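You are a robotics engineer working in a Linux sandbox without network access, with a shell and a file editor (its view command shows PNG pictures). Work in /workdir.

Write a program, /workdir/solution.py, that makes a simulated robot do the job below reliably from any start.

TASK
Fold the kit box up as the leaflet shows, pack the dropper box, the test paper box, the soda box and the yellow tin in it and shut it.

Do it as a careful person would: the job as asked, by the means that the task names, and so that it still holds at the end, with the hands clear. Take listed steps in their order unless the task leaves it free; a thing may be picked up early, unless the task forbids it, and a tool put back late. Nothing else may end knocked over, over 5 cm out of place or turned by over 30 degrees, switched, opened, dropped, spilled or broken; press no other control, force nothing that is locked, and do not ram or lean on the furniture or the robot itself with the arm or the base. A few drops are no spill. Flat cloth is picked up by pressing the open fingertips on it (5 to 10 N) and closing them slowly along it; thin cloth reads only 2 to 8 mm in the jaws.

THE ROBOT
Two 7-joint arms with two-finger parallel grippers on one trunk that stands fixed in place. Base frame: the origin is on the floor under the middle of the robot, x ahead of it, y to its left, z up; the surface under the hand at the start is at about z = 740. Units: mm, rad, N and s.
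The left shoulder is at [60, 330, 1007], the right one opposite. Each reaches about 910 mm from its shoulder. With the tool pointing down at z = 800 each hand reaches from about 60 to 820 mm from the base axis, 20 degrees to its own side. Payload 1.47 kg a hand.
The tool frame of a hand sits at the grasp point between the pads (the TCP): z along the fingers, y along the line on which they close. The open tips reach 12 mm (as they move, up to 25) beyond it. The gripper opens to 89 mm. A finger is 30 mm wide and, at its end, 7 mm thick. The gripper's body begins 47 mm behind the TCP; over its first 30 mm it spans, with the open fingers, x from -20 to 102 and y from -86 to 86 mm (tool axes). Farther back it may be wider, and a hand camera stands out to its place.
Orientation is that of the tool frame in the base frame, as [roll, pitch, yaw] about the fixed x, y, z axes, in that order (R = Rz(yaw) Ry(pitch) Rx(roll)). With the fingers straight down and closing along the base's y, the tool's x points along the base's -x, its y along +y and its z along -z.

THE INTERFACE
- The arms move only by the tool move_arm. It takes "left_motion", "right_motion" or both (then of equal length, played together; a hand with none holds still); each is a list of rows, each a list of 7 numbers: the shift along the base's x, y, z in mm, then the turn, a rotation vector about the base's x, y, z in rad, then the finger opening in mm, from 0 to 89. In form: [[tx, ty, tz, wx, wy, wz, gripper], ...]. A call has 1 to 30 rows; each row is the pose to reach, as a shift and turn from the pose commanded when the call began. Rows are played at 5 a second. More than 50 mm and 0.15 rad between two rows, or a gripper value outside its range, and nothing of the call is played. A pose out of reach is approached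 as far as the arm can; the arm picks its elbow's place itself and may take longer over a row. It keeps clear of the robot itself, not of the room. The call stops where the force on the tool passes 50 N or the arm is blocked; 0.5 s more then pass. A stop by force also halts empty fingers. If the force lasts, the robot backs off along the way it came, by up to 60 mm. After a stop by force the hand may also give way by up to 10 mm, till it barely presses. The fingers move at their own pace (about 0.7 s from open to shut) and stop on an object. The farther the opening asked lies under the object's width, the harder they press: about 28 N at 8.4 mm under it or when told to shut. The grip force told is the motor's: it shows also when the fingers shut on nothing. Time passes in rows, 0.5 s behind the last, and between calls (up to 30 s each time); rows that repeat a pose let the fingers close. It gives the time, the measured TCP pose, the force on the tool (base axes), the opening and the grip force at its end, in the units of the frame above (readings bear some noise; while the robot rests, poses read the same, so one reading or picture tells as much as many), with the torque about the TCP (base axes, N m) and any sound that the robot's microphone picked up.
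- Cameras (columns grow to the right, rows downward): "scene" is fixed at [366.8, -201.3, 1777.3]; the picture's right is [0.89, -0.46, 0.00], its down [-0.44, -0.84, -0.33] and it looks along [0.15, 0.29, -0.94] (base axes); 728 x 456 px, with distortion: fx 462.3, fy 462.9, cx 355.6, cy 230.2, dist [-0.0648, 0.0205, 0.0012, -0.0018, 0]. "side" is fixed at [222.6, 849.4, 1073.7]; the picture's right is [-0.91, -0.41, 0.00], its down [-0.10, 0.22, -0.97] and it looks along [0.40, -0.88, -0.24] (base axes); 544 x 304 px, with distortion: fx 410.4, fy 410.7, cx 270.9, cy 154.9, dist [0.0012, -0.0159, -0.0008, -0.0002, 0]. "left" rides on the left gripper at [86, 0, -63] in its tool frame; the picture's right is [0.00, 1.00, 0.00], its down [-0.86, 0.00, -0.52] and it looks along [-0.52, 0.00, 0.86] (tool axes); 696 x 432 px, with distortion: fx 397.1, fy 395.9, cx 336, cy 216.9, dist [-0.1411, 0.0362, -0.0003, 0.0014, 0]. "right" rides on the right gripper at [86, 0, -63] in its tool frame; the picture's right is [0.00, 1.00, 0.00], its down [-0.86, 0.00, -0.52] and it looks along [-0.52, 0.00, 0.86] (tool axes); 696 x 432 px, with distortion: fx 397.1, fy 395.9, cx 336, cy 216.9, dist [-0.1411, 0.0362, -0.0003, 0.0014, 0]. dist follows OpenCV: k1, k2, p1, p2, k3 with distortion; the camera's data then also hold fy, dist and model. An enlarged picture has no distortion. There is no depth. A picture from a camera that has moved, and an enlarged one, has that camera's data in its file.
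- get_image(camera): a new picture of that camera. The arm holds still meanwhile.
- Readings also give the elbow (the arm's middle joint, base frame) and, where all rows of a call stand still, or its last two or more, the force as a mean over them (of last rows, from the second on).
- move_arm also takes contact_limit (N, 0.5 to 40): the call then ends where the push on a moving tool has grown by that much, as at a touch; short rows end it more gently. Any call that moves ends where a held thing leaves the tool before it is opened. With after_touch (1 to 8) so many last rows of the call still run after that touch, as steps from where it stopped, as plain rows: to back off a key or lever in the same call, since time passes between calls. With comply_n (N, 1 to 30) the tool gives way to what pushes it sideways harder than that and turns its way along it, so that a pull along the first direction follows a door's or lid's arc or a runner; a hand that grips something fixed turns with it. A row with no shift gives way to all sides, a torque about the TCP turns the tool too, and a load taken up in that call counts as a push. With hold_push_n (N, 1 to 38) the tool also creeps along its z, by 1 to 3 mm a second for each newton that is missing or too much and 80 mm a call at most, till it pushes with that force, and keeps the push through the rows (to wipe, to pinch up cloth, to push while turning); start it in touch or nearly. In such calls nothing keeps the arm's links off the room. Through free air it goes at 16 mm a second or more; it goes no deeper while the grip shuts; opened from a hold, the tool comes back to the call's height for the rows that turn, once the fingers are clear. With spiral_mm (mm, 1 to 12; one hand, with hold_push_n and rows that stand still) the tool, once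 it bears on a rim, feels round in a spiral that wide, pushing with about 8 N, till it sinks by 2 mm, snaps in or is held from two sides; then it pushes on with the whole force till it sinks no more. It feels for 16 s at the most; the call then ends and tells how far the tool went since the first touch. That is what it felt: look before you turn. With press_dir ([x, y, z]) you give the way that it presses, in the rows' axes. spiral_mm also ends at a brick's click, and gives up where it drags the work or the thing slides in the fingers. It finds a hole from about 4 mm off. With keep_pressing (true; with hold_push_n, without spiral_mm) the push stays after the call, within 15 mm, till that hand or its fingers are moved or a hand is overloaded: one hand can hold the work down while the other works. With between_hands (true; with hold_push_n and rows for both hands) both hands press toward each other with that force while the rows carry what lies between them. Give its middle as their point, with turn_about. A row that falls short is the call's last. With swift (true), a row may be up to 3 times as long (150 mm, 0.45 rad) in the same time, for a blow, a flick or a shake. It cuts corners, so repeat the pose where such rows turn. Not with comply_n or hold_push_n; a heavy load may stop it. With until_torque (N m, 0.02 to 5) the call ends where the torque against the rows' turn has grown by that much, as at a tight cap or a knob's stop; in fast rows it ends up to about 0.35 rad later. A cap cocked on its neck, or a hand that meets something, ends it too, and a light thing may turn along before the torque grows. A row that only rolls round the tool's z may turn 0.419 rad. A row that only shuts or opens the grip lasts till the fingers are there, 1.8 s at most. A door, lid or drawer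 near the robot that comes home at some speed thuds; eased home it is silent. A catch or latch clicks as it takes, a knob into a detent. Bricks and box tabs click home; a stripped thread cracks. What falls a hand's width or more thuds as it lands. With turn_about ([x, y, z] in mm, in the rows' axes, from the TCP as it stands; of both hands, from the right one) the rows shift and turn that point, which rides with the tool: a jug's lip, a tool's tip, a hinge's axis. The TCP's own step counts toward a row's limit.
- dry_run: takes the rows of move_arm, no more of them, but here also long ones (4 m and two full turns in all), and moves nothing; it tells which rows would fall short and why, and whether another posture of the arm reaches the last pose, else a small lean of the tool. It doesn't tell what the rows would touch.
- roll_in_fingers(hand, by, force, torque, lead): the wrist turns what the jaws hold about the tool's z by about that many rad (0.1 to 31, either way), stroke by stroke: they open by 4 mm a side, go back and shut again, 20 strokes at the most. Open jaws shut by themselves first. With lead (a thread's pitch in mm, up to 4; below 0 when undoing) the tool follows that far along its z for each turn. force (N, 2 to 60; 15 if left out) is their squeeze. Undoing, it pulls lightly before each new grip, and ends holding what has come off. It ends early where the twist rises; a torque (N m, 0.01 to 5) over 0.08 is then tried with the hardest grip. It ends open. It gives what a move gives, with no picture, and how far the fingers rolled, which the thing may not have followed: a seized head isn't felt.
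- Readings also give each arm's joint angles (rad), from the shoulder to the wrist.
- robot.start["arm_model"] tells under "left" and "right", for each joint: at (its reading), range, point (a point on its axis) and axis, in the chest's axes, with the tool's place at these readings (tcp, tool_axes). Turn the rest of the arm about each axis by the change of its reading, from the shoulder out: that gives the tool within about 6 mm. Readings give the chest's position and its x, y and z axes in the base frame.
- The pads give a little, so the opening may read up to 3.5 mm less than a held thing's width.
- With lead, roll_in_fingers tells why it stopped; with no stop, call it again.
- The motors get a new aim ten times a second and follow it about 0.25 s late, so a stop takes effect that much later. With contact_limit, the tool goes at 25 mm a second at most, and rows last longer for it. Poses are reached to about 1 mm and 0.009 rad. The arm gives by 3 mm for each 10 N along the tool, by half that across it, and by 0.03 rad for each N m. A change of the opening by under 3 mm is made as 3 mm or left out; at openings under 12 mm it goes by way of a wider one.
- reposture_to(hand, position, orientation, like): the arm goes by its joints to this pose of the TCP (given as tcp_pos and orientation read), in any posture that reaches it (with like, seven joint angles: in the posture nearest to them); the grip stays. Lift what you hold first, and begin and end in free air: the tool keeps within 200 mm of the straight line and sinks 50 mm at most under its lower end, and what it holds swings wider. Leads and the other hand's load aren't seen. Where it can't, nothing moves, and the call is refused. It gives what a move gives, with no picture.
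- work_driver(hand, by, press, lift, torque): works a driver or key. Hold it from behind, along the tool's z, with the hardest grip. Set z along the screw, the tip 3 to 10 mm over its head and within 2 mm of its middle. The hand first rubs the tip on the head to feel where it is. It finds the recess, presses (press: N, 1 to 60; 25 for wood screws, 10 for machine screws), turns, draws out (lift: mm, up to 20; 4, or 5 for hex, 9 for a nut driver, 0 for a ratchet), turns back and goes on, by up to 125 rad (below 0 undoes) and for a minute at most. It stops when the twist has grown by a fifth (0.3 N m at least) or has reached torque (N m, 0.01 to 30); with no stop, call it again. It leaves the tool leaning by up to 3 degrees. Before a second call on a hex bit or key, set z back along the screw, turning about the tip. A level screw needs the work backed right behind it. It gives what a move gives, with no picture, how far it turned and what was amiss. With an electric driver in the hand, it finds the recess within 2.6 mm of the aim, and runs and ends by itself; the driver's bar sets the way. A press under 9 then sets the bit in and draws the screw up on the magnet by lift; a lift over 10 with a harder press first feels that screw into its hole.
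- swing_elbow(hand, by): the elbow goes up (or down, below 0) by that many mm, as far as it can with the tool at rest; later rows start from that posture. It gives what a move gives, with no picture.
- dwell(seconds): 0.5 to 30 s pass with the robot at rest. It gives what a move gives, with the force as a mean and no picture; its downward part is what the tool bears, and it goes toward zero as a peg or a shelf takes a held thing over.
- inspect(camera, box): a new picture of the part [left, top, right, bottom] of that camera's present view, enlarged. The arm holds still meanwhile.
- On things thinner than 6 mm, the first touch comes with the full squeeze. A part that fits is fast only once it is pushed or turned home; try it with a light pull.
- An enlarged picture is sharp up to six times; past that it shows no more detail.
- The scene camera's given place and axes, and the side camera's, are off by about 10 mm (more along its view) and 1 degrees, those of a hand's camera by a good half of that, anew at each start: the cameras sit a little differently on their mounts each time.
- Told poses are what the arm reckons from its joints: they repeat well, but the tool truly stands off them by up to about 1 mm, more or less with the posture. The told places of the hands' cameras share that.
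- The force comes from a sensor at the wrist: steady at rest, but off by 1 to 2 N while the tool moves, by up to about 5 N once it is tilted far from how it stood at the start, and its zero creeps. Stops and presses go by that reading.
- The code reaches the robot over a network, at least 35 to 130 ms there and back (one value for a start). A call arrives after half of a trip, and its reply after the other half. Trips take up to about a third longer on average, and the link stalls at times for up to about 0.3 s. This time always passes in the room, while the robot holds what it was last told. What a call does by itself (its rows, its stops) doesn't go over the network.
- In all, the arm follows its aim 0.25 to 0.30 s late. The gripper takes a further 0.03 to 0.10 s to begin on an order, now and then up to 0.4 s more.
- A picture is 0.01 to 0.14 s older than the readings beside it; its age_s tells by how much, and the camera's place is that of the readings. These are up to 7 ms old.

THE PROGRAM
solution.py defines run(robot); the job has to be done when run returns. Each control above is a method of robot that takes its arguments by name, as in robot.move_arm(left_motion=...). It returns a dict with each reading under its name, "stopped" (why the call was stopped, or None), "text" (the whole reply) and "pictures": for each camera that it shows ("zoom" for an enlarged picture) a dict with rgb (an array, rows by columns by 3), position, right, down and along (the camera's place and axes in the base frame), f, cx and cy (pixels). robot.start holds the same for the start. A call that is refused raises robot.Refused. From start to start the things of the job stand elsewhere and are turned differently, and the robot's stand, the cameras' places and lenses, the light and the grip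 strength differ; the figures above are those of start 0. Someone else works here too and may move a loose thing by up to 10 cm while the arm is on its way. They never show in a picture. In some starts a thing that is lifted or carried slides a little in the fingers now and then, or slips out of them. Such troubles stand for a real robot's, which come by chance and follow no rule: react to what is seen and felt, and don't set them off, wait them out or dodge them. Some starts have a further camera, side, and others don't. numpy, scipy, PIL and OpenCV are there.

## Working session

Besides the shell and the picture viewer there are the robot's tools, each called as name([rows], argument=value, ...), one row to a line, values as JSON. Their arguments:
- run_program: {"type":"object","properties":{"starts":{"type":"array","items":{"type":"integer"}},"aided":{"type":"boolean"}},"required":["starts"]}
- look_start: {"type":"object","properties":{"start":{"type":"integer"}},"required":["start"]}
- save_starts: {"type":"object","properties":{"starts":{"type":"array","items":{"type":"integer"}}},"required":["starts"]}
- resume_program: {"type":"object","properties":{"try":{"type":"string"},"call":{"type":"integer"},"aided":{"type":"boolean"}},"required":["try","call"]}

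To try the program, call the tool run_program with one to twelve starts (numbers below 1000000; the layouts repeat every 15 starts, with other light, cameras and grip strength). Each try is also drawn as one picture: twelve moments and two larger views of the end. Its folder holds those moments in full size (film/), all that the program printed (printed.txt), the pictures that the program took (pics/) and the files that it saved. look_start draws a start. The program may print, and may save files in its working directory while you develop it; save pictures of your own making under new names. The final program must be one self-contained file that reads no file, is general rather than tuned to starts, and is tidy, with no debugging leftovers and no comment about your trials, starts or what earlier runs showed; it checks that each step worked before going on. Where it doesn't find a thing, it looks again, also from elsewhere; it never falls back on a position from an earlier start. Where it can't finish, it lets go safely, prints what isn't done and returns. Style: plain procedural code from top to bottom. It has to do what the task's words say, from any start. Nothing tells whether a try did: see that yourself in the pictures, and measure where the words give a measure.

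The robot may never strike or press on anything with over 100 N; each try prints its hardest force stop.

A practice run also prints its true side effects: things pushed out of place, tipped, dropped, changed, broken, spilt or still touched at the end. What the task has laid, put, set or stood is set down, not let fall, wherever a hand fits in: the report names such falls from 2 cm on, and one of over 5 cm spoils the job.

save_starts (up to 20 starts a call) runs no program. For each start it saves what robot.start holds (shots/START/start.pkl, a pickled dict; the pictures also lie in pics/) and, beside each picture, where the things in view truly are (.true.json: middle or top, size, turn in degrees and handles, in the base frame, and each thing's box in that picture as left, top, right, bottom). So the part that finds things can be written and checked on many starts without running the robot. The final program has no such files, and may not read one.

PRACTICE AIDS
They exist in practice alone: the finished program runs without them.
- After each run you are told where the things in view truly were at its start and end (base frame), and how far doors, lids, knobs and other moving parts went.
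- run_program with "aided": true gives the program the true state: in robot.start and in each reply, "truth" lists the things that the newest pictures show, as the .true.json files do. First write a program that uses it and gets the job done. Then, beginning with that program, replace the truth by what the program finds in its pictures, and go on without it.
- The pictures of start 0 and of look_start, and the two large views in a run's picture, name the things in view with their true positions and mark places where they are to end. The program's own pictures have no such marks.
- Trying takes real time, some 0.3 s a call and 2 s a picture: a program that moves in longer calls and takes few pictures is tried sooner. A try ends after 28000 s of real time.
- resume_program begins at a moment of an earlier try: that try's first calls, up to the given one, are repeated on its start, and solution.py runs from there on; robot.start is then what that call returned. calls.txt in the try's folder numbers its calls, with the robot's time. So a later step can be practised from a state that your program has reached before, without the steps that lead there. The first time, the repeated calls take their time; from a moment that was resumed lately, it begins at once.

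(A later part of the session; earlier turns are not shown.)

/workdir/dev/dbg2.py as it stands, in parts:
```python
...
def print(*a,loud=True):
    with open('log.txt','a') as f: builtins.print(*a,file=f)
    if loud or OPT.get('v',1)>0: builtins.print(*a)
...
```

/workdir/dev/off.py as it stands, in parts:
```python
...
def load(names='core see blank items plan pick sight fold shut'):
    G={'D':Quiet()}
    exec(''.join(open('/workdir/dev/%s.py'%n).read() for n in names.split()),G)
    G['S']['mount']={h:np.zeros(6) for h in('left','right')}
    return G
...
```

```bash
cd /workdir/dev; cat items.py plan.py pick.py
```

```text
# The things to pack

# Size in mm; hue, its tolerance (degrees) and the least saturation in the plane of log(r/g) and log(b/g).
ITEMS = {'dropper box': ((85, 30, 20), 133, 32, 0.2), 'test paper box': ((60, 36, 19), -43, 22, 0.5),
         'soda box': ((50, 38, 20), -138, 34, 0.2), 'yellow tin': ((46, 46, 19), -80, 14, 0.4)}


def footprint(name, size, yaw):
    if name == 'yellow tin':
        return cs(np.arange(0, 360, 15)).T * size[0] / 2
    c, s = cs(yaw)
    return A((1, 1), (-1, 1), (-1, -1), (1, -1)) * size[:2] / 2 @ A((c, s), (-s, c))


def hull(points):
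    return cv2.convexHull(np.float32(points))[:, 0]


def middle(outline):
    m = cv2.moments(outline)
    return A(m['m10'], m['m01']) / max(m['m00'], 1e-6)


def fit_patch(name, patch, eye):
    """The pose of an item whose outline, as seen from the eye, fits a patch best, and how well it does."""
    size = A(*ITEMS[name][0])
    best = {'score': 0}
    for way_up, size in enumerate([size] if name == 'yellow tin' else [size, size[[0, 2, 1]], size[[1, 2, 0]]]):
        for yaw in range(0, 1 if name == 'yellow tin' else 180, 2):
            base = footprint(name, size, yaw) + middle(patch)
            shape = hull(np.vstack([eye[:2] + (base - eye[:2]) * (eye[2] - TABLE - 10) / (eye[2] - TABLE - z) for z in (0, size[2])]))
            shift = middle(patch) - middle(shape)
            common = cv2.intersectConvexConvex(patch, np.float32(shape + shift))[0]
            score = common / (cv2.contourArea(patch) + cv2.contourArea(shape) - common) - 0.12 * (way_up > 0)
            if score > best['score']:
                best = dict(score=score, xy=middle(patch) + shift, yaw=yaw, size=size)
    return best


def best_of(items):
    return max(items + [{'score': 0}], key=lambda item: item['score'])


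def sighting(picture, name, area, cell):
    """An item's likeliest pose. Glare pales its colour, so patches are also grown from their strong parts."""
    _, hue, tolerance, least = ITEMS[name]
    colour = np.nan_to_num(tint(sample(picture, project(picture, grid(area, cell, 10)))) - S['white'][picture['hand']])
    strength = abs(colour) * (abs(signed(np.angle(colour, deg=True) - hue)) < tolerance) / least
    gap = np.ones((int(5 / cell),) * 2, np.uint8)
    found = []
    for level in (1, 0.65, 0.4, 1.5):
        mask = cv2.morphologyEx(np.uint8(strength > level), cv2.MORPH_OPEN, gap if name == 'yellow tin' else gap[:2, :2])
        labels = cv2.connectedComponents(cv2.dilate(mask, gap))[1] * mask
        for k in np.flatnonzero(np.bincount(labels[strength > 1], minlength=1)[1:] * cell ** 2 > 80) + 1:
            patch = hull((np.argwhere(labels == k) - 0.5) * cell + (area[0], area[2]))
            if 600 < cv2.contourArea(patch) < 9000:
                found.append(fit_patch(name, patch, camera(picture)[0]))
        if best_of(found)['score'] > 0.92:
            break
    return best_of(found)


# Taking stock

def view(x, y, height, heading, lean):
    """The pose with the hand's camera at a place."""
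    q = A(x, y, TABLE + height, heading, *cs(heading) * lean, 89)
    q[:3] -= axes(q) @ A(86, 0, -63)
    return q


VIEWS = ((590, 190, 520, 0, -0.6), (570, 300, 380, 90, 0), (560, 330, 470, 30, -0.6), (640, 230, 340, 60, -0.6))


def overview(x, y, height, heading, lean):
    for hand in SIDE:
        rise(hand, 250)
    move({hand: [view(x, y * side, height, heading * side, lean)] for hand, side in SIDE.items()}, rest=3)
    return [look(hand) for hand in SIDE]


def spot_items(pictures, names):
    """Notes the best sighting of each item in the present views, enlarging them while an item is unsure."""
    height, breadth = pictures[0]['soft'].shape[:2]
    parts = [A(i, j, i + 0.44, j + 0.44) * (breadth, height, breadth, height) for j in (0.28, 0, 0.56) for i in (0, 0.28, 0.56)]
    for part in [None] + parts:
        for picture in pictures:
            unsure = [name for name in names if S['items'].get(name, {'score': 0})['score'] < SURE]
            if unsure and part is not None:
                picture = look(picture['hand'], part)
            for name in unsure:
                S['items'][name] = best_of([sighting(picture, name, AREA, 1.2), S['items'].get(name, {'score': 0})])
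    return all(S['items'][name]['score'] >= SURE for name in names)


def search(name):
    S['items'].pop(name, None)
    for place in VIEWS:
        if spot_items(overview(*place), [name]):
            return
    if S['items'][name]['score'] < 0.5:
        raise Unfinished("the %s can't be seen" % name)


def survey():
    """Finds the blank and the items, learns how the cameras sit and charts the table."""
    if D.skip('survey', ()): return
    pictures = [prepare(S['robot'].start['pictures'][hand], hand) for hand in SIDE if hand in S['robot'].start['pictures']]
    for k, place in enumerate(VIEWS):
        pictures += overview(*place)
        if k == 0:
            for picture in pictures[-2:]:
                learn_white(picture)
        chart = wood_map(pictures[-2 * k - 2:])
        score, pose = rough_blank(chart)
        S['mirror'] = 1 if cs(pose[2])[0] > 0 else -1
        agree, S['pose'] = calibrate(pictures, pose) if score > 0.25 else (0, pose)
        D.say('survey', k, score, agree, S['mount']['left'], S['mount']['right'])
        if spot_items(pictures[-2:], ITEMS) and k > 0 and agree > 0.8:
            break
    if agree <= 0.8:
        raise Unfinished("the kit box can't be seen")
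    for name, item in S['items'].items():
        if item['score'] < 0.5:
            raise Unfinished("the %s can't be seen" % name)
    S['F'], S['L'] = ('right', 'left')[::S['mirror']]
    chart_table(wood_map(pictures[-2 * k - 2:]))


def take_stock():
    """Looks again where the flat blank and the items lie."""
    for place in VIEWS:
        pictures = overview(*place)
        for name in ITEMS:
            item = best_of([sighting(picture, name, AREA, 1.2) for picture in pictures])
            S['items'][name] = item if item['score'] >= SURE else S['items'][name]
        count, pose = fit_pose(pictures, rough_blank(wood_map(pictures))[1], PANELS, (14, 9, 5, 3))
        D.say('stock', count, pose, D.truth())
        if count > 200:
            S['pose'] = pose
            return
    raise Unfinished("the kit box can't be seen")


def distances(mask):
    """How far each cell of the chart lies from the mask; below zero inside it."""
    away, into = (cv2.distanceTransform(np.uint8(m), cv2.DIST_L2, 5) for m in (~mask, mask))
    return np.minimum(away, 999) * CELL - np.minimum(into, 999) * CELL


def read(chart, points):
    cells = np.rint((points[..., :2] - (AREA[0], AREA[2])) / CELL).astype(int)
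    return chart[np.clip(cells[..., 0], 0, chart.shape[0] - 1), np.clip(cells[..., 1], 0, chart.shape[1] - 1)]


def from_blank(*poses):
    cells = grid(AREA, CELL, 0)
    return distances(np.any([on_blank(in_box(cells, pose)) for pose in poses], 0))


def item_rim(name, item):
    return rim(footprint(name, item['size'], item['yaw']), 10)[0] + item['xy']


def from_items(names):
    cells = grid(AREA, CELL, 0)
    items = [within(footprint(n, S['items'][n]['size'], S['items'][n]['yaw']) + S['items'][n]['xy'], cells) for n in names]
    return distances(np.any(items + [np.zeros(cells.shape[:2], bool)], 0))


def chart_table(chart):
    """Notes the table's near edge, and the distances from its rim and from what stands on it or beside it."""
    cells = grid(AREA, CELL, 0)
    ours = (from_blank(S['pose']) < 10) | (from_items(ITEMS) < 25)
    wood = cv2.morphologyEx(np.uint8(chart < -0.5), cv2.MORPH_OPEN, np.ones((5, 5), np.uint8))
    labels = cv2.connectedComponents(wood | ours)[1] * wood
    wood = labels == np.bincount(labels.ravel())[1:].argmax() + 1
    top = within(hull(cells[wood][:, :2]), cells)
    S['edge'] = np.median([cells[top[:, j], j, 0].min() for j in np.flatnonzero(wood.any(0))]) - CELL / 2
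    other = cv2.morphologyEx(np.uint8((chart > 0) & ~ours), cv2.MORPH_OPEN, np.ones((5, 5), np.uint8)) > 0
    other = (other | ~top) & (cells[..., 0] > S['edge'] + 12)
    S['from other'], S['from rim'] = distances(other), distances(other | ~top)
    D.chart(chart)


def shoulder(hand):
    return A(60, 330 * SIDE[hand])


def work_place():
    """A pose for the blank in reach of both hands, with its near side and wing just over the table's edge."""
    yaw = S['pose'][2] + signed(90 - 90 * S['mirror'] - S['pose'][2])
    outline = lifted(np.vstack([points for points, _ in RIMS.values()]), 0.)
    best = (np.inf,)
    for aside in range(-64, 65, 8):
        pose = A(S['edge'] + 97, (aside - 73) * S['mirror'], yaw)
        path = np.vstack([in_base(outline, p) for p in np.linspace(S['pose'], pose, 5)])[:, :2]
        stretch = max(np.linalg.norm(in_base(A(u, v, 0), pose)[:2] - shoulder(S[role]))
                      for role, u, v in (('F', 132, -35), ('L', 128, 176), ('F', 0, 130), ('L', 0, 0)))
        crowd = 55 - read(S['from other'], in_base(outline, pose)).min()
        blocking = sum(np.linalg.norm(item_rim(*item)[:, None] - path, axis=2).min() < CLEAR for item in S['items'].items())
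        best = min(best, (20 * max(stretch - 690, 0) + 4 * max(crowd, 0) + 50 * blocking + 0.6 * abs(aside), *pose))
    return A(*best[1:])


# Handling the items

def overreach(hand, xy, height, lean):
    """How far a place lies beyond the arm's reach, as a shift toward the shoulder."""
    back = shoulder(hand) - xy
    return unit(back) * max(np.linalg.norm(back) - np.sqrt(726 ** 2 - height ** 2) + 14 - 230 * lean @ unit(back), 0)


def rise(hand, height):
    up = height - tip(hand)[2]
    if up > 5:
        q = S['aim'][hand]
        move({hand: [shifted(hand, A(0, 0, min(up, 50))), shifted(hand, A(*overreach(hand, q[:2], height, q[4:6]), up))]})


def reaching(hand, xy, height, heading, opening, pitch=0):
    """An upright pose over a place, leaning toward the shoulder as far as it takes to get there."""
    lean = cs(heading) * pitch
    return tips_at(*xy, height, heading, lean + overreach(hand, xy, height, lean) / 230, opening)


def travel(hand, xy, height, heading, opening, pitch=0):
    """Goes to a place, over everything on the way."""
    q = S['aim'][hand]
    path = lifted(np.linspace(q[:2], xy, 30), TABLE)
    over = 240 if S['angle']['back wall'] > 10 and near_lid(path).min() < 125 else 0
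    level = max(over, height)
    rise(hand, level)
    level = max(level, min(tip(hand)[2], 240))
    move({hand: [reaching(hand, xy, z, heading, opening, pitch) for z in (level, height)]}, step=36, rest=2)


def near_lid(points):
    u, v = np.moveaxis(in_box(points, S['pose'])[..., :2], -1, 0)
    return np.hypot(np.maximum(abs(u) - 80, 0), np.maximum(abs(v - 210) - 60, 0))


def stand_by(hand):
    place = A(440, 420 * SIDE[hand])
    if np.linalg.norm(S['aim'][hand][:2] - place) > 60:
        travel(hand, place, 250, 60 * SIDE[hand], 89)


def grasp(name):
    """How awkward the best way to take an item is, and the hand and heading for it."""
    item = S['items'][name]
    hand = 'left' if item['xy'][1] > 0 else 'right'
    others = from_items(set(ITEMS) - {name})
    best = (np.inf,)
    for heading in np.arange(0, 360, 15) if name == 'yellow tin' else item['yaw'] + A(0, 180):
        x, y = cs(heading), cs(heading + 90)
        fingers = item['xy'] + A(*[x * a + y * b * (item['size'][1] / 2 + 13) for a in (-15, 0, 15) for b in (1, -1)])
        lens = item['xy'] + x * 100
        lean = reaching(hand, item['xy'], 0, heading, 0)[4:6]
        cost = (8 * max(10 - read(others, fingers).min(), 0) + 3 * max(12 - read(S['from other'], fingers).min(), 0)
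                + max(30 - read(S['from other'], lens), 0) + 6 * max(40 - abs(signed(heading - 180 + 22 * SIDE[hand])), 0)
                + 100 * abs(lean @ y) + 100 * max(lean @ x, 0) + 0.05 * abs(signed(heading)))
        if S['angle']['back wall'] > 10:
            cost += 5 * max(45 - near_lid(A(*lens, TABLE)), 0)
        best = min(best, (cost, hand, heading))
    return best


def around(xy, radius):
    return xy[0] - radius, xy[0] + radius, xy[1] - radius, xy[1] + radius


def close_in(name):
    """Brings a hand over an item and makes sure of its pose from there."""
    for height, turn in ((80, 0), (190, 0), (110, 25), (80, 0), (190, 0), (110, -25), (80, 0)):
        _, hand, heading = grasp(name)
        stand_by('left' if hand == 'right' else 'right')
        was = S['items'][name]['xy']
        travel(hand, was, height, heading + turn, 89)
        item = sighting(look(hand), name, around(was, 190), 0.8)
        D.item(name, item, hand, heading)
        if item['score'] >= SURE:
            S['items'][name] = item
            if np.linalg.norm(item['xy'] - was) < 30 and grasp(name)[1] == hand:
                return
        elif height == 190:
            search(name)
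    raise Trouble("the %s can't be made out" % name)


def take(name):
    """Grips an item across its narrow way."""
    _, hand, heading = grasp(name)
    item = S['items'][name]
    across, top = item['size'][1:]
    lean = reaching(hand, item['xy'], 30, heading, 0)[4:6]
    floor = 3 * on_blank(in_box(A(*item['xy'], TABLE), S['pose']))
    low = max(top - 14, 3 + abs(lean @ cs(heading)) * 15 + abs(lean @ cs(heading + 90)) * (across / 2 + 12))
    pose = lambda z, opening: tips_at(*(item['xy'] + lean * (z - top / 2)), floor + z, heading, lean, opening)
    travel(hand, item['xy'], top + 60, heading, across + 16)
    move({hand: [pose(top + 30, across + 16), pose(top + 12, across + 16)]}, step=20, rest=2)
    if move({hand: [pose(low, across + 16)]}, step=4, contact_limit=6):
        raise Trouble('a finger lands beside the %s too soon' % name)
    move({hand: [pose(low, across - 9)]}, rest=3)
    D.say('grip', name, width(hand), low, lean)
    if not -5 < width(hand) - across < 2.5:
        raise Trouble('the %s is not in the jaws' % name)
    S['carrying'] = dict(name=name, hand=hand, heading=heading, pitch=lean @ cs(heading), low=low, width=width(hand))


def put(xy, yaw, floor, level):
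    """Carries the held item at a level, feels it down on a floor and lets go."""
    grip = S['carrying']
    hand, heading, opening = grip['hand'], signed(2 * yaw) / 2, S['aim'][grip['hand']][6]

    def pose(z, along=0):
        return reaching(hand, xy + cs(heading) * (along + grip['pitch'] * (z - 10)), floor + z, heading, opening, grip['pitch'])
    move({hand: [shifted(hand, A(0, 0, 20))]}, step=10)
    travel(hand, xy, level, heading, opening, grip['pitch'])
    for along in (0, 4, -4):
        if width(hand) < grip['width'] - 4:
            raise Trouble('the %s has slipped out' % grip['name'])
        move({hand: [pose(grip['low'] + 30, along)]}, step=20, rest=2)
        touched = move({hand: [pose(grip['low'] - 4, along)]}, step=2.5, contact_limit=4)
        D.say('put', grip['name'], touched, tip(hand), grip['low'], width(hand))
        if tip(hand)[2] < floor + grip['low'] + 14:
            break
    move({hand: [shifted(hand, 0, grip['width'] + 10)]}, rest=3)
    S['carrying'] = None
    S['items'][grip['name']].update(xy=xy, yaw=heading, score=0)
    rise(hand, 100)


def parking(name, swept):
    """The nearest free place for an item, and its yaw there."""
    item = S['items'][name]
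    hand = S['carrying']['hand']
    others = from_items(set(ITEMS) - {name})
    spots = grid(AREA, 2 * CELL, 0)[..., :2].reshape(-1, 2)
    best = (np.inf,)
    for yaw in (0, 45, 88, 135):
        outline = spots[:, None] + rim(footprint(name, item['size'], yaw), 10)[0]
        lack = lambda chart, wanted: np.maximum(wanted - read(chart, outline).min(1), 0)
        cost = (30 * lack(swept, CLEAR + 6) + 30 * lack(S['from rim'], 6) + 2 * lack(S['from other'], 35) + 6 * lack(others, 28)
                + 3 * np.maximum(np.linalg.norm(spots - shoulder(hand), axis=1) - 700, 0)
                + 0.3 * np.linalg.norm(spots - item['xy'], axis=1) + 0.1 * abs(signed(2 * yaw) / 2 - signed(S['carrying']['heading'])))
        best = min(best, (cost.min(), *spots[cost.argmin()], yaw))
    D.say('park', name, best)
    return A(*best[1:3]), best[3]


def make_room(goal):
    """Sets aside the items that lie where the blank has to pass. Tells whether the way was already free."""
    swept = from_blank(*np.linspace(S['pose'], goal, 6))
    blocking = [name for name, item in S['items'].items() if read(swept, item_rim(name, item)).min() < CLEAR - 5]
    if blocking:
        name = min(blocking, key=grasp)
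        close_in(name)
        take(name)
        put(*parking(name, swept), 0, 50)
    return not blocking
```

```bash
cd /workdir/dev; cat sight.py fold.py shut.py
```

```text
def check(role, v, *names):
    """Looks at the box from one end and notes its pose and the angles of the named panels."""
    hand = S[role]
    height = 130 + 130 * (role == 'L' and S['angle']['back wall'] > 10)
    rise(hand, height - 35)
    move({hand: [at(0, v, height, np.sign(v) * 90)]}, rest=3)
    picture = look(hand)
    D.seen(picture, role, names)


# Folding

# Where a hand holds the box down: the hand, v, the height there, heading, lean, push.
HOLDS = {'floor rear': ('L', 35, 3, 90, 0.5, 27), 'floor front': ('F', -35, 3, -90, -0.5, 27),
         'lid': ('F', 175, 3, -90, -0.5, 27), 'front wall': ('F', -77, 49, 0, -0.7, 22)}
GAP = 52


def feel_down(hand, depth, limit=2.5):
    return move({hand: [shifted(hand, A(0, 0, -depth))]}, step=1.5, contact_limit=limit)


def press(paths, push, **options):
    move(paths, hold_push_n=push, keep_pressing=True, press_dir=DOWN, **options)


def release():
    """Ends the hold without drawing the card along."""
    if S['holding']:
        hand = S[HOLDS[S['holding']][0]]
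        S['holding'] = None
        move({hand: [shifted(hand, A(*-S['braced'], z)) for z in (15, 40)]}, step=8, rest=2)
        rebase(hand)
        rise(hand, HIGH)


def hold(spot):
    if S['holding'] == spot:
        return
    release()
    role, v, z, heading, lean, push = HOLDS[spot]
    hand = S[role]
    check('L', 270) if role == 'F' else check('F', -150)
    move({hand: [at(0, v, height, heading, (0, lean)) for height in (130, z + 15)]}, rest=1)
    if not feel_down(hand, 16) or abs(tip(hand)[2] - z - 6) > 5:
        raise Trouble('the %s is not where it should be' % spot)
    S['holding'], S['braced'] = spot, np.zeros(2)
    press({hand: [S['aim'][hand]]}, push, rest=4)
    D.log('hold ' + spot, hand)


def brace(d, amount=4):
    """Shifts the holding hand until it pulls the card along d with so many newtons."""
    role, *_, push = HOLDS[S['holding']]
    shift = way(*np.clip((force(S[role])[:2] + amount * d) / 1.3, -14, 14))
    S['braced'] += shift[:2]
    press({S[role]: [shifted(S[role], shift)]}, push, step=2.5, rest=3)


def drag(goal):
    """Slides the flat blank under the fingertips of both hands. It lags behind them, so they go farther."""
    pose, spots, paths = S['pose'], {}, {}
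    for role, heading, choices in (('F', -60, (-165, -110, -50)), ('L', 60, (315, 270, 220, 170))):
        choices = [A(u, v, 0) for v in choices for u in (0, 40)]
        spot = next((p for p in choices if read(S['from rim'], in_base(p, pose)) > 30), choices[-1])
        spots[S[role]] = spot
        paths[S[role]] = [at(*spot[:2], z, heading, (0, heading / 300)) for z in (150, 16)]
    move(paths, rest=1)
    for hand in spots:
        if not feel_down(hand, 18):
            raise Trouble('the blank is not felt')
    press({hand: [S['aim'][hand]] for hand in spots}, 7, rest=3)
    for hand, spot in spots.items():
        shift = 1.2 * (in_base(spot, goal) - in_base(spot, pose))
        paths[hand] = [shifted(hand, shift + 4 * unit(shift) - (2, 0, 0))]
        paths[hand][0][3] += goal[2] - pose[2]
    press(paths, 7, step=8, rest=2)
    move({hand: [shifted(hand, A(0, 0, 60))] for hand in spots}, step=15, rest=2)
    for hand in spots:
        rebase(hand)


def arrange(goal):
    """Sets aside what lies in the blank's way and slides the blank to its goal."""
    take_stock()
    goal = A(*goal[:2], S['pose'][2] + signed(goal[2] - S['pose'][2]))
    D.say('arrange', S['pose'], goal)
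    if make_room(goal):
        if (abs(goal - S['pose']) < (6, 8, 2)).all():
            return True
        drag(goal)


def finger(hinge, d, s, z, heading):
    """The open hand, tilted outward, with the pad's edge of its outer finger s out from a hinge."""
    c, n = cs(11 if d[0] < 0 else 6)
    return at(*(hinge + d * (s - GAP / 2 * c)), z + GAP / 2 * n, heading, d * n / c, GAP)


def finger_place(hand, hinge, d):
    return A((tip(hand)[:2] - hinge) @ d, tip(hand)[2]) + GAP / 2 * cs(-11 if d[0] < 0 else -6)


def lift_edge(hand, hinge, d, length, heading, push):
    """Pushes the pad against a flat panel's edge and takes it up. Gives the hinge as felt, and the finger's lowest level."""
    pose = lambda s, z: finger(hinge, d, s, z, heading)
    move({hand: [pose(length + 6, HIGH), pose(length + 6, 7)]}, rest=2)
    feel_down(hand, 10, 2)
    low = finger_place(hand, hinge, d)[1]
    if low > 2.6:
        raise Trouble('the finger lands on something beside the card')
    sink = 0.7 + 2.2 * max(d[0], 0)
    move({hand: [pose(length + 6, low - 0.7), pose(length + 1, low - 0.7), pose(length - 6, low - sink)]}, step=3, rest=1)
    for a in (0, 15, 30, 48):
        c, s = cs(a)
        inward = -way(*d * cs(max(a - 8, 0))[0], cs(max(a - 8, 0))[1])
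        move({hand: [pose(length * c - 6, low + length * s - sink + 0.7 * (a > 0))]}, step=3, rest=1 if a else 3,
             hold_push_n=push, keep_pressing=True, press_dir=inward.tolist())
        if a == 0:
            felt = finger_place(hand, hinge, d)[0] - length
        D.lift(a, low, finger_place(hand, hinge, d), force(hand))
    move({hand: [shifted(hand, way(*d * 40))]}, step=10, rest=1)
    rebase(hand)
    D.show('lifted')
    return hinge + d * np.clip(felt, -3, 3), low


def fold_over(hand, hinge, d, length, heading, start, end, push):
    """Gets a finger behind a panel, raising it first if it lies flat, and folds it to an angle. Gives the hinge."""
    def behind(a, out=0, up=0):
        c, s = cs(a)
        if a < 90:
            return finger(hinge, d, length * c + 1.5 * s - np.interp(a, (40, 80), (4, 0)) + out, max(length * s - 12, low + 0.5) + up, heading)
        return finger(hinge, d, (length - 10) * c + 1.5 * s, 1.5 + (length - 10) * s - 1.5 * c, heading)
    low, first = 2.5, max(start - 25, 14)
    if start < 12:
        hinge, low = lift_edge(hand, hinge, d, length, heading, push)
    move({hand: [behind(first, 14, 27 if start < 12 else 80), behind(first, 14, 6), behind(first, 14)]}, step=15, rest=1)
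    move({hand: [behind(a) for a in np.linspace(first, end, 14)]}, step=6, rest=1)
    rebase(hand)
    move({hand: [behind(end)]}, step=3, rest=2)
    D.log('over', hand)
    return hinge


def fold_panel(name, end, seconds, enough):
    """Folds a side, a wing or the flap so far past upright that it springs back to about upright."""
    _, hinge, d, outline = PANELS[name]
    length = ((outline - hinge[:2]) @ d[:2]).max()
    role, spot, v = ('F', 'floor rear', -35) if name[0] == 'side' else ('L', 'lid', 245)
    hand, hinge, d = S[role], A(hinge[0], v) if d[0] else hinge[:2], d[:2]
    heading = np.sign(v) * 90 * abs(d[0])
    hold(spot)
    check(role, -150 if role == 'F' else 290, name)
    if S['angle'][name] >= enough:
        return True
    brace(d)
    hinge = fold_over(hand, hinge, d, length, heading, S['angle'][name], end, 8 if d[0] < 0 else 11)
    wait(seconds)
    path = (-4, length - 10), (10, length - 10), (28, length + 12), (28, HIGH)
    move({hand: [finger(hinge, d, s, z, heading) for s, z in path]}, step=14, rest=1)
    rebase(hand)
    S['angle'][name] = 80


def fold_ear(name):
    role, spot, end = ('F', 'floor rear', -1) if name[0] == 'front ear' else ('L', 'floor front', 1)
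    hand = S[role]

    def pose(a, z=10, out=0):
        c, s = cs(a)
        u, v = 81.5 - 32 * s + 1.5 * c + np.clip(30 * c, -7, 7) + out, 98 + 32 * c + 1.5 * s
        return at(name[1] * u, end * v, z, 90 * end, (0, 0.2 * end))
    hold(spot)
    check(role, 150 * end, name)
    if S['angle'][name] >= 70:
        return True
    move({hand: [pose(0, HIGH, 36), pose(0, 22, 36), pose(0, 10, 28)]})
    move({hand: [pose(a) for a in np.linspace(0, 152, 12)]}, step=8, rest=2)
    wait(6)
    move({hand: [pose(a) for a in np.linspace(152, 60, 5)] + [pose(60, HIGH)]}, step=20)
    S['angle'][name] = 85


def raise_front():
    """Stands the inner wall up, pinches it and draws the front wall up by it."""
    hand, hinge, d = S['F'], A(0, -138.3), A(0, -1)
    hold('floor rear')
    check('F', -170, 'front wall', 'wall top')
    if S['angle']['front wall'] >= 25:
        return True
    brace(d, 2)
    hinge = fold_over(hand, hinge, d, 48.2, 0, S['angle']['wall top'], 90, 8)
    pose = lambda v, z, opening: at(0, hinge[1] + v, z, 0, opening=opening)
    move({hand: [pose(20, 30, 44), pose(10, 22, 24), pose(0, 20, 6), pose(0, 20, 0)]}, step=4, rest=2)
    D.log('pinch', hand)
    if 1.5 < width(hand) < 6:
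        arc = [pose(51.7 * (1 - c), 20 + 47 * s, 0) for c, s in cs(np.linspace(0, 88, 9)).T]
        move({hand: arc + arc[-1:] * 4 + arc[:4:-1]}, step=6, rest=1)
        S['angle'].update({'front wall': 41, 'wall top': 36})
    move({hand: [shifted(hand, 0, 70)]}, rest=2)
    move({hand: [shifted(hand, A(0, 0, 60))]}, rest=2)
    rebase(hand)


def lock_front():
    """Rolls the inner wall over the ears, pinches it to the front wall and presses its tabs into the slots."""
    hand = S['F']

    def inner(v, z, opening=52, tilt=10):
        c, s = cs(tilt)
        return at(0, v - opening / 2 * c, z - opening / 2 * s, 0, (0, -s / c), opening)
    check('F', -170, 'front wall')
    if S['angle']['front wall'] >= 80:
        if S['clicks'] < 2:
            hold('front wall')
            wait(2)
            release()
        return S['clicks'] >= 2
    hold('floor rear')
    S['clicks'] = 0
    move({hand: [inner(-170, 130), inner(-165, 64)]})
    move({hand: [inner(*p) for p in ((-125, 68), (-95, 80, 64), (-72, 77, 76), (-61, 64, 76), (-56, 52, 76))]}, step=7, rest=1)
    D.show('rolled')
    move({hand: [inner(-55, 50, opening) for opening in np.linspace(70, 34, 10)]}, rest=2)
    D.show('backed')
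    move({hand: [inner(-55, 38, 34, 6), inner(-54, 26, 35, 0), inner(-57, 16, 36, -10)]}, step=4, turn=3, rest=1)
    D.log('down', hand); D.show('down')
    for p in ((-64.5, 12, 28.5, -10), (-71, 15.5, 20, -5), (-76, 18, 13, 0), (-82.5, 19, 0, 4)):
        move({hand: [inner(*p)]}, step=2, rest=2)
        D.log('closing', hand); D.show('closing')
    for _ in range(4):
        if width(hand) < 11:
            break
        move({hand: [at(0, -82, 15, 0, (0, 0.17), width(hand) + 4)] * 3 + [at(0, -82, 15, 0, (0, 0.17))]}, turn=4, rest=3)
        move({hand: [at(0, -82, 18, 0, (0, -0.1))]}, turn=3, rest=3)
        D.log('wiggle', hand); D.show('wiggle')
    move({hand: [at(0, -83, 12, 0)]}, step=2, rest=2)
    D.log('seat', hand)
    move({hand: [at(0, -83, 22, 0, opening=60)]}, rest=3)
    S['angle'].update({'front wall': 90, 'wall top': 90, 'inner wall': 90})
    S['angle'].update({(name, s): 90 for name in ('side', 'front ear') for s in (1, -1)})


def raise_back():
    """Pinches the flap and lifts the lid by it until the back wall stands."""
    hand = S['L']

    def pose(a, opening, out=0):
        c, s = cs(a)
        n, t = cs(np.interp(a, (50, 100), (0, 22)))
        return at(0, 86.5 + 211 * c - (20 + out) * t, 1.5 + 211 * s + (20 + out) * n, 0, (-0.5 * t, -t / n), opening)
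    hold('front wall')
    check('L', 290, 'back wall')
    start = S['angle']['back wall']
    if start >= 26:
        return True
    move({hand: [pose(start, 60, 70), pose(start, 60), pose(start, 0)]}, step=25, rest=3)
    D.log('flap', hand)
    if 1.5 < width(hand) < 6:
        move({hand: [pose(a, 0) for a in np.linspace(start, 100, 16)]}, step=20, rest=5)
        D.log('up', hand)
        D.show('up')
        wait(6)
        move({hand: [pose(a, 0) for a in np.linspace(100, 40, 10)]}, step=20, rest=1)
        start = S['angle']['back wall'] = 40
    move({hand: [pose(start, 80), pose(start, 80), pose(start, 80, 70)]}, step=15, rest=1)


# Packing and shutting

SLOTS = {'dropper box': (-25, 35), 'yellow tin': (44.5, 35), 'test paper box': (-33, -22), 'soda box': (35, -22)}


def packed(name):
    """Whether an item was last seen on the box's floor, clear of where the wings and the flap go."""
    item = S['items'][name]
    u, v, _ = in_box(lifted(item_rim(name, item), TABLE), S['pose']).T
    return item['score'] >= SURE and item['size'][2] < 42 and abs(u).max() < 73 and -66 < v.min() and v.max() < 82


def look_inside():
    """Looks straight down into the box and notes its pose and what lies in it."""
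    stand_by(S['L'])
    rise(S['F'], 150)
    move({S['F']: [view(*S['pose'][:2], 290, 0, -0.6)]}, rest=3)
    picture = look(S['F'])
    D.seen(picture, 'top', ())
    for name in ITEMS:
        item = sighting(picture, name, around(S['pose'], 110), 0.8)
        if item['score'] >= SURE:
            S['items'][name] = item
            D.item(name, item, 'top', 0)


def pack(name):
    look_inside()
    if not packed(name):
        close_in(name)
    if packed(name):
        return True
    take(name)
    put(in_base(A(*SLOTS[name], 0), S['pose'])[:2], S['pose'][2], 3, 110)


def against(v, z):
    """The shut hand, leaning toward the lid's end, with the front corner of its tip at a place."""
    return at(0, *(A(v, z) + 15 * unit((1, -0.7))), 90, (0, 0.7))


def behind_lid(a, r=185):
    c, s = cs(a)
    return against(86.5 + r * c + 1.5 * s, 1.5 + r * s - 1.5 * c)


def lid_point(b, along, out):
    c, s = cs(b)
    return A(86.5 - along * s + out * c, 49.8 + along * c + out * s)


def on_lid(b, r, out=0):
    return at(0, *lid_point(b, r, 1.5 + out + 15 * abs(cs(b - 55)[1])), 90, (0, 0.7))


def on_corner(b, x, y, out=0):
    """The open hand with one fingertip on the lid and the other at x, y from the lid's front edge."""
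    rear, front = lid_point(b, 120, 1.5 + out), lid_point(b, 162.6 + x, y + out)
    d = rear - front
    return at(0, *(rear + front) / 2, 0, (0, -d[1] / d[0]), np.linalg.norm(d))


def shut():
    """One hand swings the lid over and backs the box; the other tucks the flap in and presses the lid home."""
    front, rear = S['F'], S['L']
    release()
    check('F', -150, 'back wall', 'lid')
    if S['angle']['back wall'] + S['angle']['lid'] >= 174:
        return True
    hold('front wall')
    start = max(S['angle']['back wall'] - 14, 22)
    move({rear: [at(0, 330, 250, 90, (0, 0.7)), behind_lid(start, 250)]})
    move({rear: [behind_lid(a) for a in np.linspace(start, 88, 8)]
          + [on_lid(b, r) for b, r in ((0, 122), (12, 106), (24, 90), (36, 76), (46, 70))]}, step=14, rest=1)
    D.show('46')
    S['holding'] = None
    move({front: [shifted(front, A(0, 0, 24))]}, step=8, rest=2)
    rebase(front)
    move({front: [at(0, v, z, 0, (0, -0.7)) for v, z in ((-150, 70), (-170, 150))]}, step=25)
    move({rear: [on_lid(b, 70) for b in (52, 58, 63, 68)]}, step=6, rest=1)
    D.show('68')
    move({front: [on_corner(68, 26, -16, out) + np.r_[way(0, v), np.zeros(4)] for out, v in ((40, -40), (22, -8), (8, 0))]}, step=25)
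    move({front: [on_corner(70, 26, -16)]}, step=4, rest=1)
    move({rear: [on_lid(68, 55, 18), against(104, 80), against(104, 36)]}, step=20)
    move({rear: [against(88.5, 36)]}, step=4, rest=1)
    D.show('backed')
    move({front: [on_corner(70, *p) for p in ((12, -20), (3, -22), (-7, -21))]}, step=2, rest=2)
    D.show('tucked')
    move({front: [on_corner(b, -7, -21) for b in (73, 76, 80)]}, step=4, rest=1)
    move({front: [on_corner(80, 10, -17), on_corner(80, 28, -12)]}, step=3, rest=2)
    D.show('open')
    move({front: [on_corner(b, 28, -12) for b in (84, 88, 92)]}, step=4, rest=2)
    D.log('home', front, rear)
    wait(10)
    move({front: [on_corner(92, 28, -12, 90)]}, step=10, rest=1)
    move({rear: [against(130, 50), against(170, 150)]}, step=10)
    S['angle'].update({'back wall': 88, 'lid': 91, 'flap': 88})
    wait(10)


def let_go():
    """Ends whatever the hands were doing and lifts them clear."""
    release()
    for hand in SIDE:
        rebase(hand)
        if S['carrying'] and S['carrying']['hand'] == hand:
            grip, S['carrying'] = S['carrying'], None
            S['items'][grip['name']].update(xy=S['aim'][hand][:2].copy(), score=0)
            if width(hand) > grip['width'] - 4:
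                move({hand: [shifted(hand, A(0, 0, -tip(hand)[2]))]}, step=4, contact_limit=5)
        move({hand: [shifted(hand, 0, max(S['aim'][hand][6], min(width(hand) + 12, 89)))]}, rest=3)
        rise(hand, 130)


def persist(what, step, *details, rounds=5):
    """Repeats a step, which looks before it acts, until it sees that it is done."""
    if D.skip(what, details): return
    for _ in range(rounds):
        try:
            if step(*details):
                return
        except Trouble as trouble:
            print('%s: %s' % (what, trouble))
            let_go()
            if D.quit(): break
    raise Unfinished(what + ' did not work')


def run(robot):
    begin(robot)
    D.start()
    try:
        survey()
        persist('bringing the blank into reach', arrange, work_place(), rounds=14)
        for s in (1, -1):
            persist('folding a side', fold_panel, ('side', s), 141, 8, 70)
        for name in ('back ear', 'front ear'):
            for s in (-1, 1):
                persist('folding a ' + name, fold_ear, (name, s))
        persist('raising the front wall', raise_front)
        persist('locking the front wall', lock_front, rounds=7)
        for s in (1, -1):
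            persist('folding a wing', fold_panel, ('wing', s), 155, 6, 84)
        persist('folding the flap', fold_panel, 'flap', 163, 6, 60)
        persist('raising the back wall', raise_back)
        release()
        for name in SLOTS:
            persist('packing the ' + name, pack, name)
        persist('shutting the lid', shut, rounds=4)
        print('The kit box is folded, packed and shut.')
    except Unfinished as reason:
        print('Not done: %s.' % reason)
        let_go()
    for hand in SIDE:
        stand_by(hand)
    D.end()
```

```bash
cd /workdir/dev; cat dbg2.py build.py off.py mont.py
```

```text
# ---------------- development aids ----------------
import pickle, zlib, base64, builtins
def print(*a,loud=True):
    with open('log.txt','a') as f: builtins.print(*a,file=f)
    if loud or OPT.get('v',1)>0: builtins.print(*a)
np.set_printoptions(precision=1, suppress=True, linewidth=200)
SHORT={'right side':'sR','left side':'sL','right front ear':'fR','left front ear':'fL','right back ear':'bR','left back ear':'bL','front wall':'FW','wall top':'WT','inner wall':'IW','back wall':'BW','lid':'LID','lid flap':'FL','right lid wing':'wR','left lid wing':'wL'}
def true_name(n):
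    if isinstance(n,str): return 'kit box '+{'flap':'lid flap'}.get(n,n)
    return 'kit box %s %s'%('right' if n[1]*S['mirror']>0 else 'left',{'wing':'lid wing'}.get(n[0],n[0]))
def brief(n): return n[:7] if isinstance(n,str) else n[0][:7]+'-+'[n[1]>0]
class Proxy:
    def __init__(s,r): s.r=r; s.start=r.start; s.Refused=r.Refused
    def __getattr__(s,k):
        def f(**kw):
            r=getattr(s.r,k)(**kw); D.n+=1; D.note(r); return r
        return f
class D:
    n=0; T={}; when={}; data=[]; said=set(); stepno=0; lifts=[]; last={}; errs=[]
    def note(r):
        for t in (r.get('truth') or []): D.T[t['name']]=t; D.when[t['name']]=D.n
        for l in re.findall('heard:.*',r.get('text') or ''): print('   #%d'%D.n,l[:80],loud='click' not in l)
    def start():
        S['robot']=Proxy(S['robot']); D.note(S['robot'].start); D.aided='truth' in S['robot'].start or bool(OPT.get('aided'))
        if OPT.get('state'):
            st=pickle.loads(zlib.decompress(base64.b64decode(OPT['state']))); D.until=st.pop('stepno'); D.n=st.pop('n'); D.T=st.pop('T'); S.update(st); S.setdefault('braced',np.zeros(2))
        else: D.until=0; S['cams']=[c for c in ('scene','side') if c in S['robot'].start['pictures']]
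    def skip(what,details):
        D.stepno+=1
        if D.stepno<D.until: return True
        if D.stepno>OPT.get('stop',99): raise Unfinished('stopped for practice')
        st={k:v for k,v in S.items() if k not in('robot','reply')}; st['reply']={k:v for k,v in S['reply'].items() if k!='pictures'}
        pickle.dump(dict(st,stepno=D.stepno,n=D.n,T=D.T),open('state_%d.pkl'%D.stepno,'wb'))
        print('== %d #%d t=%.0f'%(D.stepno,D.n,S['reply']['time']),what,*[d for d in details[:1] if d is not None and str(d) not in what],loud=False)
        D.what=what
    def say(*a):
        print('  ',*[round(float(x),2) if isinstance(x,(float,np.floating)) else np.array(x) if isinstance(x,tuple) else x for x in a],loud=False)
    def trace(paths,options):
        r=S['reply']
        if S['holding']:
            f=np.linalg.norm(force(S[HOLDS[S['holding']][0]]))
            if f>36 or OPT.get('holder'): D.say('#%d holder'%D.n,force(S[HOLDS[S['holding']][0]]),tip(S[HOLDS[S['holding']][0]]))
        if r['stopped'] and 'changed by as much' not in r['stopped']: 
            print('   #%d stopped:'%D.n,r['stopped'][:90],*['%s%s F%s'%(h[0],tip(h),force(h)) for h in SIDE])
            if 'held thing' not in r['stopped']: D.snap('stop%d'%D.n)
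        if not r['stopped'] and 'hold_push_n' not in options:
            for h in paths:
                e=np.linalg.norm(measured(h)[:3]-S['aim'][h][:3])
                D.errs.append((D.n,h,e,np.linalg.norm(force(h)),measured(h)[:3]-S['aim'][h][:3]))
    def snap(name,X=None,size=330):
        X=in_base(A(0,20,50),S['pose']) if X is None else X
        for c in S['cams']:
            P=S['robot'].get_image(camera=c)['pictures'][c]; H,W=P['rgb'].shape[:2]
            d=X-P['position']; z=d@P['along']; u=P['f']*(d@P['right'])/z+P['cx']; v=P['f']*(d@P['down'])/z+P['cy']
            hh=min(size/2*P['f']/z,H/2); ww=hh*W/H; u=np.clip(u,ww,W-ww); v=np.clip(v,hh,H-hh)
            Z=S['robot'].inspect(camera=c,box=[int(b) for b in (u-ww,v-hh,u+ww,v+hh)])['pictures']['zoom']
            cv2.imwrite('%s_%s.png'%(name,c),np.asarray(Z['rgb'])[...,::-1])
    def quit(): return OPT.get('quit')
    def chart(chart):
        cv2.imwrite('chart.png',np.uint8(np.dstack([chart*100+128,np.clip(S['from other']*3,0,255),np.clip(S['from rim']*3,0,255)])[::-1,::-1]))
    def item(name,item,hand,heading):
        t=D.T.get(name); e=''
        if t and 'xy' in item: e='err %s %.0f'%(item['xy']-t['centre'][:2],signed(2*(item['yaw']-t['yaw']))/2)
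        D.say('see',name,hand,round(heading),item['score'],item.get('xy'),e)
    def fresh():
        if not D.aided: return
        for c in S['cams']: S['robot'].get_image(camera=c)
    def angles(age=3): return {n:D.T[true_name(n)]['now'] for n in PANELS if n!='floor' and true_name(n) in D.T and D.when.get(true_name(n),-99)>=D.n-age}
    def truth():
        T={k:t for k,t in D.T.items() if D.when.get(k,-99)>=D.n-3}
        if 'kit box' not in T: return None
        a=lambda n: abs(T.get('kit box '+n,{}).get('now',9))
        loc={'right side':(81.5,0),'left side':(-81.5,0),'front wall':(0,-86.6),'back wall':(0,86.5)}
        if a('back wall')<3:
            loc['lid']=(0,134.8)
            if a('lid')<3: loc.update({'lid flap':(0,297.4),'left lid wing':(-77,216.2),'right lid wing':(77,216.2)})
        if a('front wall')<3: loc['wall top']=(0,-134.8)
        P=[(0,0)]; Q=[T['kit box']['centre'][:2]]
        for n,p in loc.items():
            if 'kit box '+n in T: P.append(p); Q.append(T['kit box '+n]['pivot'][:2])
        P=np.array(P)@[1,1j]; Q=np.array(Q)@[1,1j]
        z=np.sum((Q-Q.mean())*np.conj(P-P.mean()))+4000*np.exp(1j*np.radians(T['kit box']['yaw'])); z/=abs(z); o=Q.mean()-z*P.mean()
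        return A(o.real,o.imag,S['pose'][2]+signed(np.degrees(np.angle(z))-S['pose'][2]))
    def changes():
        a=D.angles(); out=' '.join('%s=%d'%(brief(n),v) for n,v in a.items() if abs(v-D.last.get(n,0))>2); D.last.update({n:v for n,v in a.items() if abs(v-D.last.get(n,0))>2}); return out
    def seen(picture,role,names,before=None):
        D.fresh(); pose=D.truth(); a=D.angles()
        D.data.append(dict(n=D.n,what=D.what,picture={k:v for k,v in picture.items() if k!='soft'},role=role,names=names,true=pose,angles=a,pose=S['pose'].copy(),guess=dict(S['angle']),before=before,mount=S['mount'],white=S['white'],mirror=S['mirror'],holding=S['holding']))
        if D.aided and OPT.get('cheat'):
            if pose is not None: S['pose']=pose
            S['angle'].update(a); D.say('#%d'%D.n,role,S['pose'],D.changes())
        else: D.say('#%d'%D.n,role,S['pose'],*['%s=%.0f'%(brief(n),S['angle'][n]) for n in names],*(['| err',S['pose']-pose,D.changes()] if pose is not None else []))
    def show(tag):
        if D.aided: D.fresh(); D.say('#%d'%D.n,tag,D.truth(),D.changes())
    def log(tag,*hs):
        D.say(tag,*['%s%s F%s w%.1f'%(h[0],tip(h),force(h),width(h)) for h in hs])
    def lift(a,table,place,f):
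        D.lifts.append('%s'%place)
        if a==48: D.say('lift %.1f'%table,*D.lifts,f); D.lifts=[]
    def end():
        D.show('end'); pickle.dump(D.data,open('looks.pkl','wb')); pickle.dump(D.errs,open('errs.pkl','wb'))
"""build.py [final] [cheat] [v=N] [stop=N] [resume=RUN:STEP]"""
import sys,re,glob,pickle,zlib,base64
parts='core see blank items plan pick sight fold shut'.split()
src=''.join(open('/workdir/dev/%s.py'%n).read() for n in parts)
opt={}
for a in sys.argv[1:]:
    k,_,v=a.partition('='); opt[k]=int(v) if v.lstrip('-').isdigit() else v or True
if opt.get('final'):
    src=''.join(l for l in src.splitlines(True) if not re.match(r'\s*(if )?D\.',l))
    assert not re.search(r'\bD\.',src)
else:
    if 'resume' in opt:
        run,step=opt['resume'].split(':'); f=glob.glob('/workdir/runs/%s*/state_%s.pkl'%(run,step))[0]; raw=open(f,'rb').read()
        src=src.replace('    begin(robot)\n','    S.update(robot=robot)\n')
        print(f,'call',pickle.loads(raw)['n']); opt['state']=base64.b64encode(zlib.compress(raw)).decode()
    src+=open('/workdir/dev/dbg2.py').read()+'OPT=%r\n'%opt
compile(src,'solution.py','exec'); open('/workdir/solution.py','w').write(src); print(len(src.splitlines()),'lines')
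"""offline helpers"""
import sys,pickle,glob,json,time,re,numpy as np,cv2
sys.path.insert(0,'/workdir/dev')
np.set_printoptions(precision=1,suppress=True,linewidth=200)
class Quiet:
    def __getattr__(s,k): return lambda *a,**k: None
def load(names='core see blank items plan pick sight fold shut'):
    G={'D':Quiet()}
    exec(''.join(open('/workdir/dev/%s.py'%n).read() for n in names.split()),G)
    G['S']['mount']={h:np.zeros(6) for h in('left','right')}
    return G
def state(G,run,step):
    G['S'].update(pickle.load(open(glob.glob('/workdir/runs/%s*/state_%s.pkl'%(run,step))[0],'rb')))
def soft(P):
    P['soft']=cv2.GaussianBlur(np.asarray(P['rgb'],np.float32),(0,0),0.7); return P
def picture(path,hand=None):
    path=glob.glob(path)[0]; P=json.load(open(path[:-4]+'.json')); P={k:(np.array(v) if isinstance(v,list) else v) for k,v in P.items()}
    P['rgb']=cv2.imread(path)[...,::-1].copy(); P['hand']=hand or path[:-4].split('_')[-1]; return soft(P)
def surveys():
    for f in sorted(glob.glob('/workdir/runs/*/survey.pkl')):
        d=pickle.load(open(f,'rb')); d['name']=f.split('/')[-2]
        for e in d['log']: e['P']['hand']=e['cam']; e['P']['g']=e['g']
        yield d
def save(name,rows):
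    im=np.vstack([np.hstack(r) for r in rows]); cv2.imwrite('/workdir/v/%s.png'%name,np.nan_to_num(im).clip(0,255).astype(np.uint8)[...,::-1]); print(im.shape)
import sys,glob,os
from PIL import Image, ImageDraw
# usage: mont.py out cols width files...   (files relative to the last run folder unless they exist)
out,cols,w=sys.argv[1],int(sys.argv[2]),int(sys.argv[3])
d=os.environ.get('RUN') or sorted(glob.glob('/workdir/runs/*'))[-1]
fs=[]
for a in sys.argv[4:]:
    g=sorted(glob.glob(a)) or sorted(glob.glob(d+'/'+a)) or sorted(glob.glob(d+'/'+a+'.png'))
    fs+=[x for x in g if x.endswith('.png')]
ims=[Image.open(f).convert('RGB') for f in fs]
ims=[i.resize((w,int(i.height*w/i.width)),Image.LANCZOS) for i in ims]
h=max(i.height for i in ims); rows=(len(ims)+cols-1)//cols
W=Image.new('RGB',(w*cols,h*rows)); D=ImageDraw.Draw(W)
for k,(i,f) in enumerate(zip(ims,fs)):
    W.paste(i,(w*(k%cols),h*(k//cols))); D.text((w*(k%cols)+3,h*(k//cols)+2),'/'.join(f.split('/')[-2:])[:-4],fill=(255,255,0))
W.save('/workdir/v/'+out+'.png'); print(d,len(fs),W.size)
```

```bash
cd /workdir/dev; cat > lk.py <<'EOF'
from off import *
def looks(pat='*'):
    out=[]
    for f in sorted(glob.glob('/workdir/runs/%s/looks.pkl'%pat)):
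        for k,d in enumerate(pickle.load(open(f,'rb'))):
            d['run']=f.split('/')[-2]; d['k']=k; out.append(d)
    return out
if __name__=='__main__':
    L=looks()
    import collections
    print(collections.Counter(d['run'] for d in L))
    for d in L:
        if d['run'] in('032_start5','035_start5'): print(d['run'],d['k'],d['n'],d['what'],d['role'],d['names'],d['holding'],None if d['true'] is None else d['true']-d['pose'],len(d['angles']))
EOF
python3 lk.py
```

```text
Counter({'036_start6': 35, '032_start5': 30, '038_start2': 24, '038_start4': 24, '036_start3': 17, '035_start5': 9, '039_start4': 3, '036_start4': 2, '037_start3': 2})
032_start5 0 35 folding a side F () None [-0.3  0.4 -0. ] 9
032_start5 1 42 folding a side F (('side', 1),) floor rear [ 3.1  1.9 -0.1] 10
032_start5 2 60 folding a side F (('side', 1),) floor rear [-2.9  0.3  1.7] 10
032_start5 3 64 folding a side F (('side', -1),) floor rear [0. 0. 0.] 10
032_start5 4 82 folding a side F (('side', -1),) floor rear [ 6.  -3.  -3.4] 10
032_start5 5 88 folding a back ear L () None [-10.9  -2.1   0. ] 10
032_start5 6 95 folding a back ear L (('back ear', -1),) floor front [ 2.5 -0.9 -0.2] 10
032_start5 7 103 folding a back ear L (('back ear', -1),) floor front [ 1.  -0.3 -0.1] 10
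032_start5 8 107 folding a back ear L (('back ear', 1),) floor front [ 0.2 -0.   0. ] 10
032_start5 9 115 folding a back ear L (('back ear', 1),) floor front [ 0.7 -0.2  0.2] 10
032_start5 10 121 folding a front ear F () None [-1.4  0.4  0. ] 10
032_start5 11 128 folding a front ear F (('front ear', -1),) floor rear [ 3.9  2.1 -0. ] 10
032_start5 12 136 folding a front ear F (('front ear', -1),) floor rear [0.9 0.5 0.1] 10
032_start5 13 140 folding a front ear F (('front ear', 1),) floor rear [0. 0. 0.] 10
032_start5 14 148 folding a front ear F (('front ear', 1),) floor rear [0.5 0.2 0. ] 10
032_start5 15 152 raising the front wall F ('front wall', 'wall top') floor rear [0. 0. 0.] 10
032_start5 16 172 raising the front wall F ('front wall', 'wall top') floor rear [ 0.6 -0.2 -0.1] 10
032_start5 17 176 locking the front wall F ('front wall',) floor rear [0. 0. 0.] 10
032_start5 18 191 locking the front wall F ('front wall',) floor rear [0.  0.2 0.1] 10
032_start5 19 197 locking the front wall L () None [-6.2 -2.8  0.1] 12
032_start5 20 207 folding a wing L () None [ 0.6  0.5 -0.2] 10
032_start5 21 214 folding a wing L (('wing', 1),) lid [ 3.1 -2.8  0.3] 11
032_start5 22 232 folding a wing L (('wing', 1),) lid [ 2.7 -0.4 -1.7] 11
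032_start5 23 236 folding a wing L (('wing', -1),) lid [0. 0. 0.] 11
032_start5 24 254 folding a wing L (('wing', -1),) lid [-4.7  2.5  2.5] 11
032_start5 25 258 folding the flap L ('flap',) lid [-0. -0. -0.] 11
032_start5 26 276 folding the flap L ('flap',) lid [ 0.  -0.2  0. ] 11
032_start5 27 282 raising the back wall L () None [-5.1  0.5 -0.4] 11
032_start5 28 289 raising the back wall L ('back wall',) front wall [ 1.3 -0.2 -0.3] 11
032_start5 29 301 raising the back wall L ('back wall',) front wall [ 2.6 -1.4 -0.3] 12
035_start5 0 326 packing the yellow tin top () None [-4.   2.8  0.7] 10
035_start5 1 344 packing the yellow tin top () None [0. 0. 0.] 11
035_start5 2 354 packing the test paper box top () None [0. 0. 0.] 11
035_start5 3 372 packing the test paper box top () None [0. 0. 0.] 10
035_start5 4 376 packing the soda box top () None [0. 0. 0.] 10
035_start5 5 397 packing the soda box top () None [0. 0. 0.] 10
035_start5 6 401 shutting the lid F ('back wall', 'lid') None [0. 0. 0.] 9
035_start5 7 405 shutting the lid L () None [0.1 0.1 0.1] 11
035_start5 8 440 shutting the lid F ('back wall', 'lid') None [ 1.1  2.8 -0.3] 11
```

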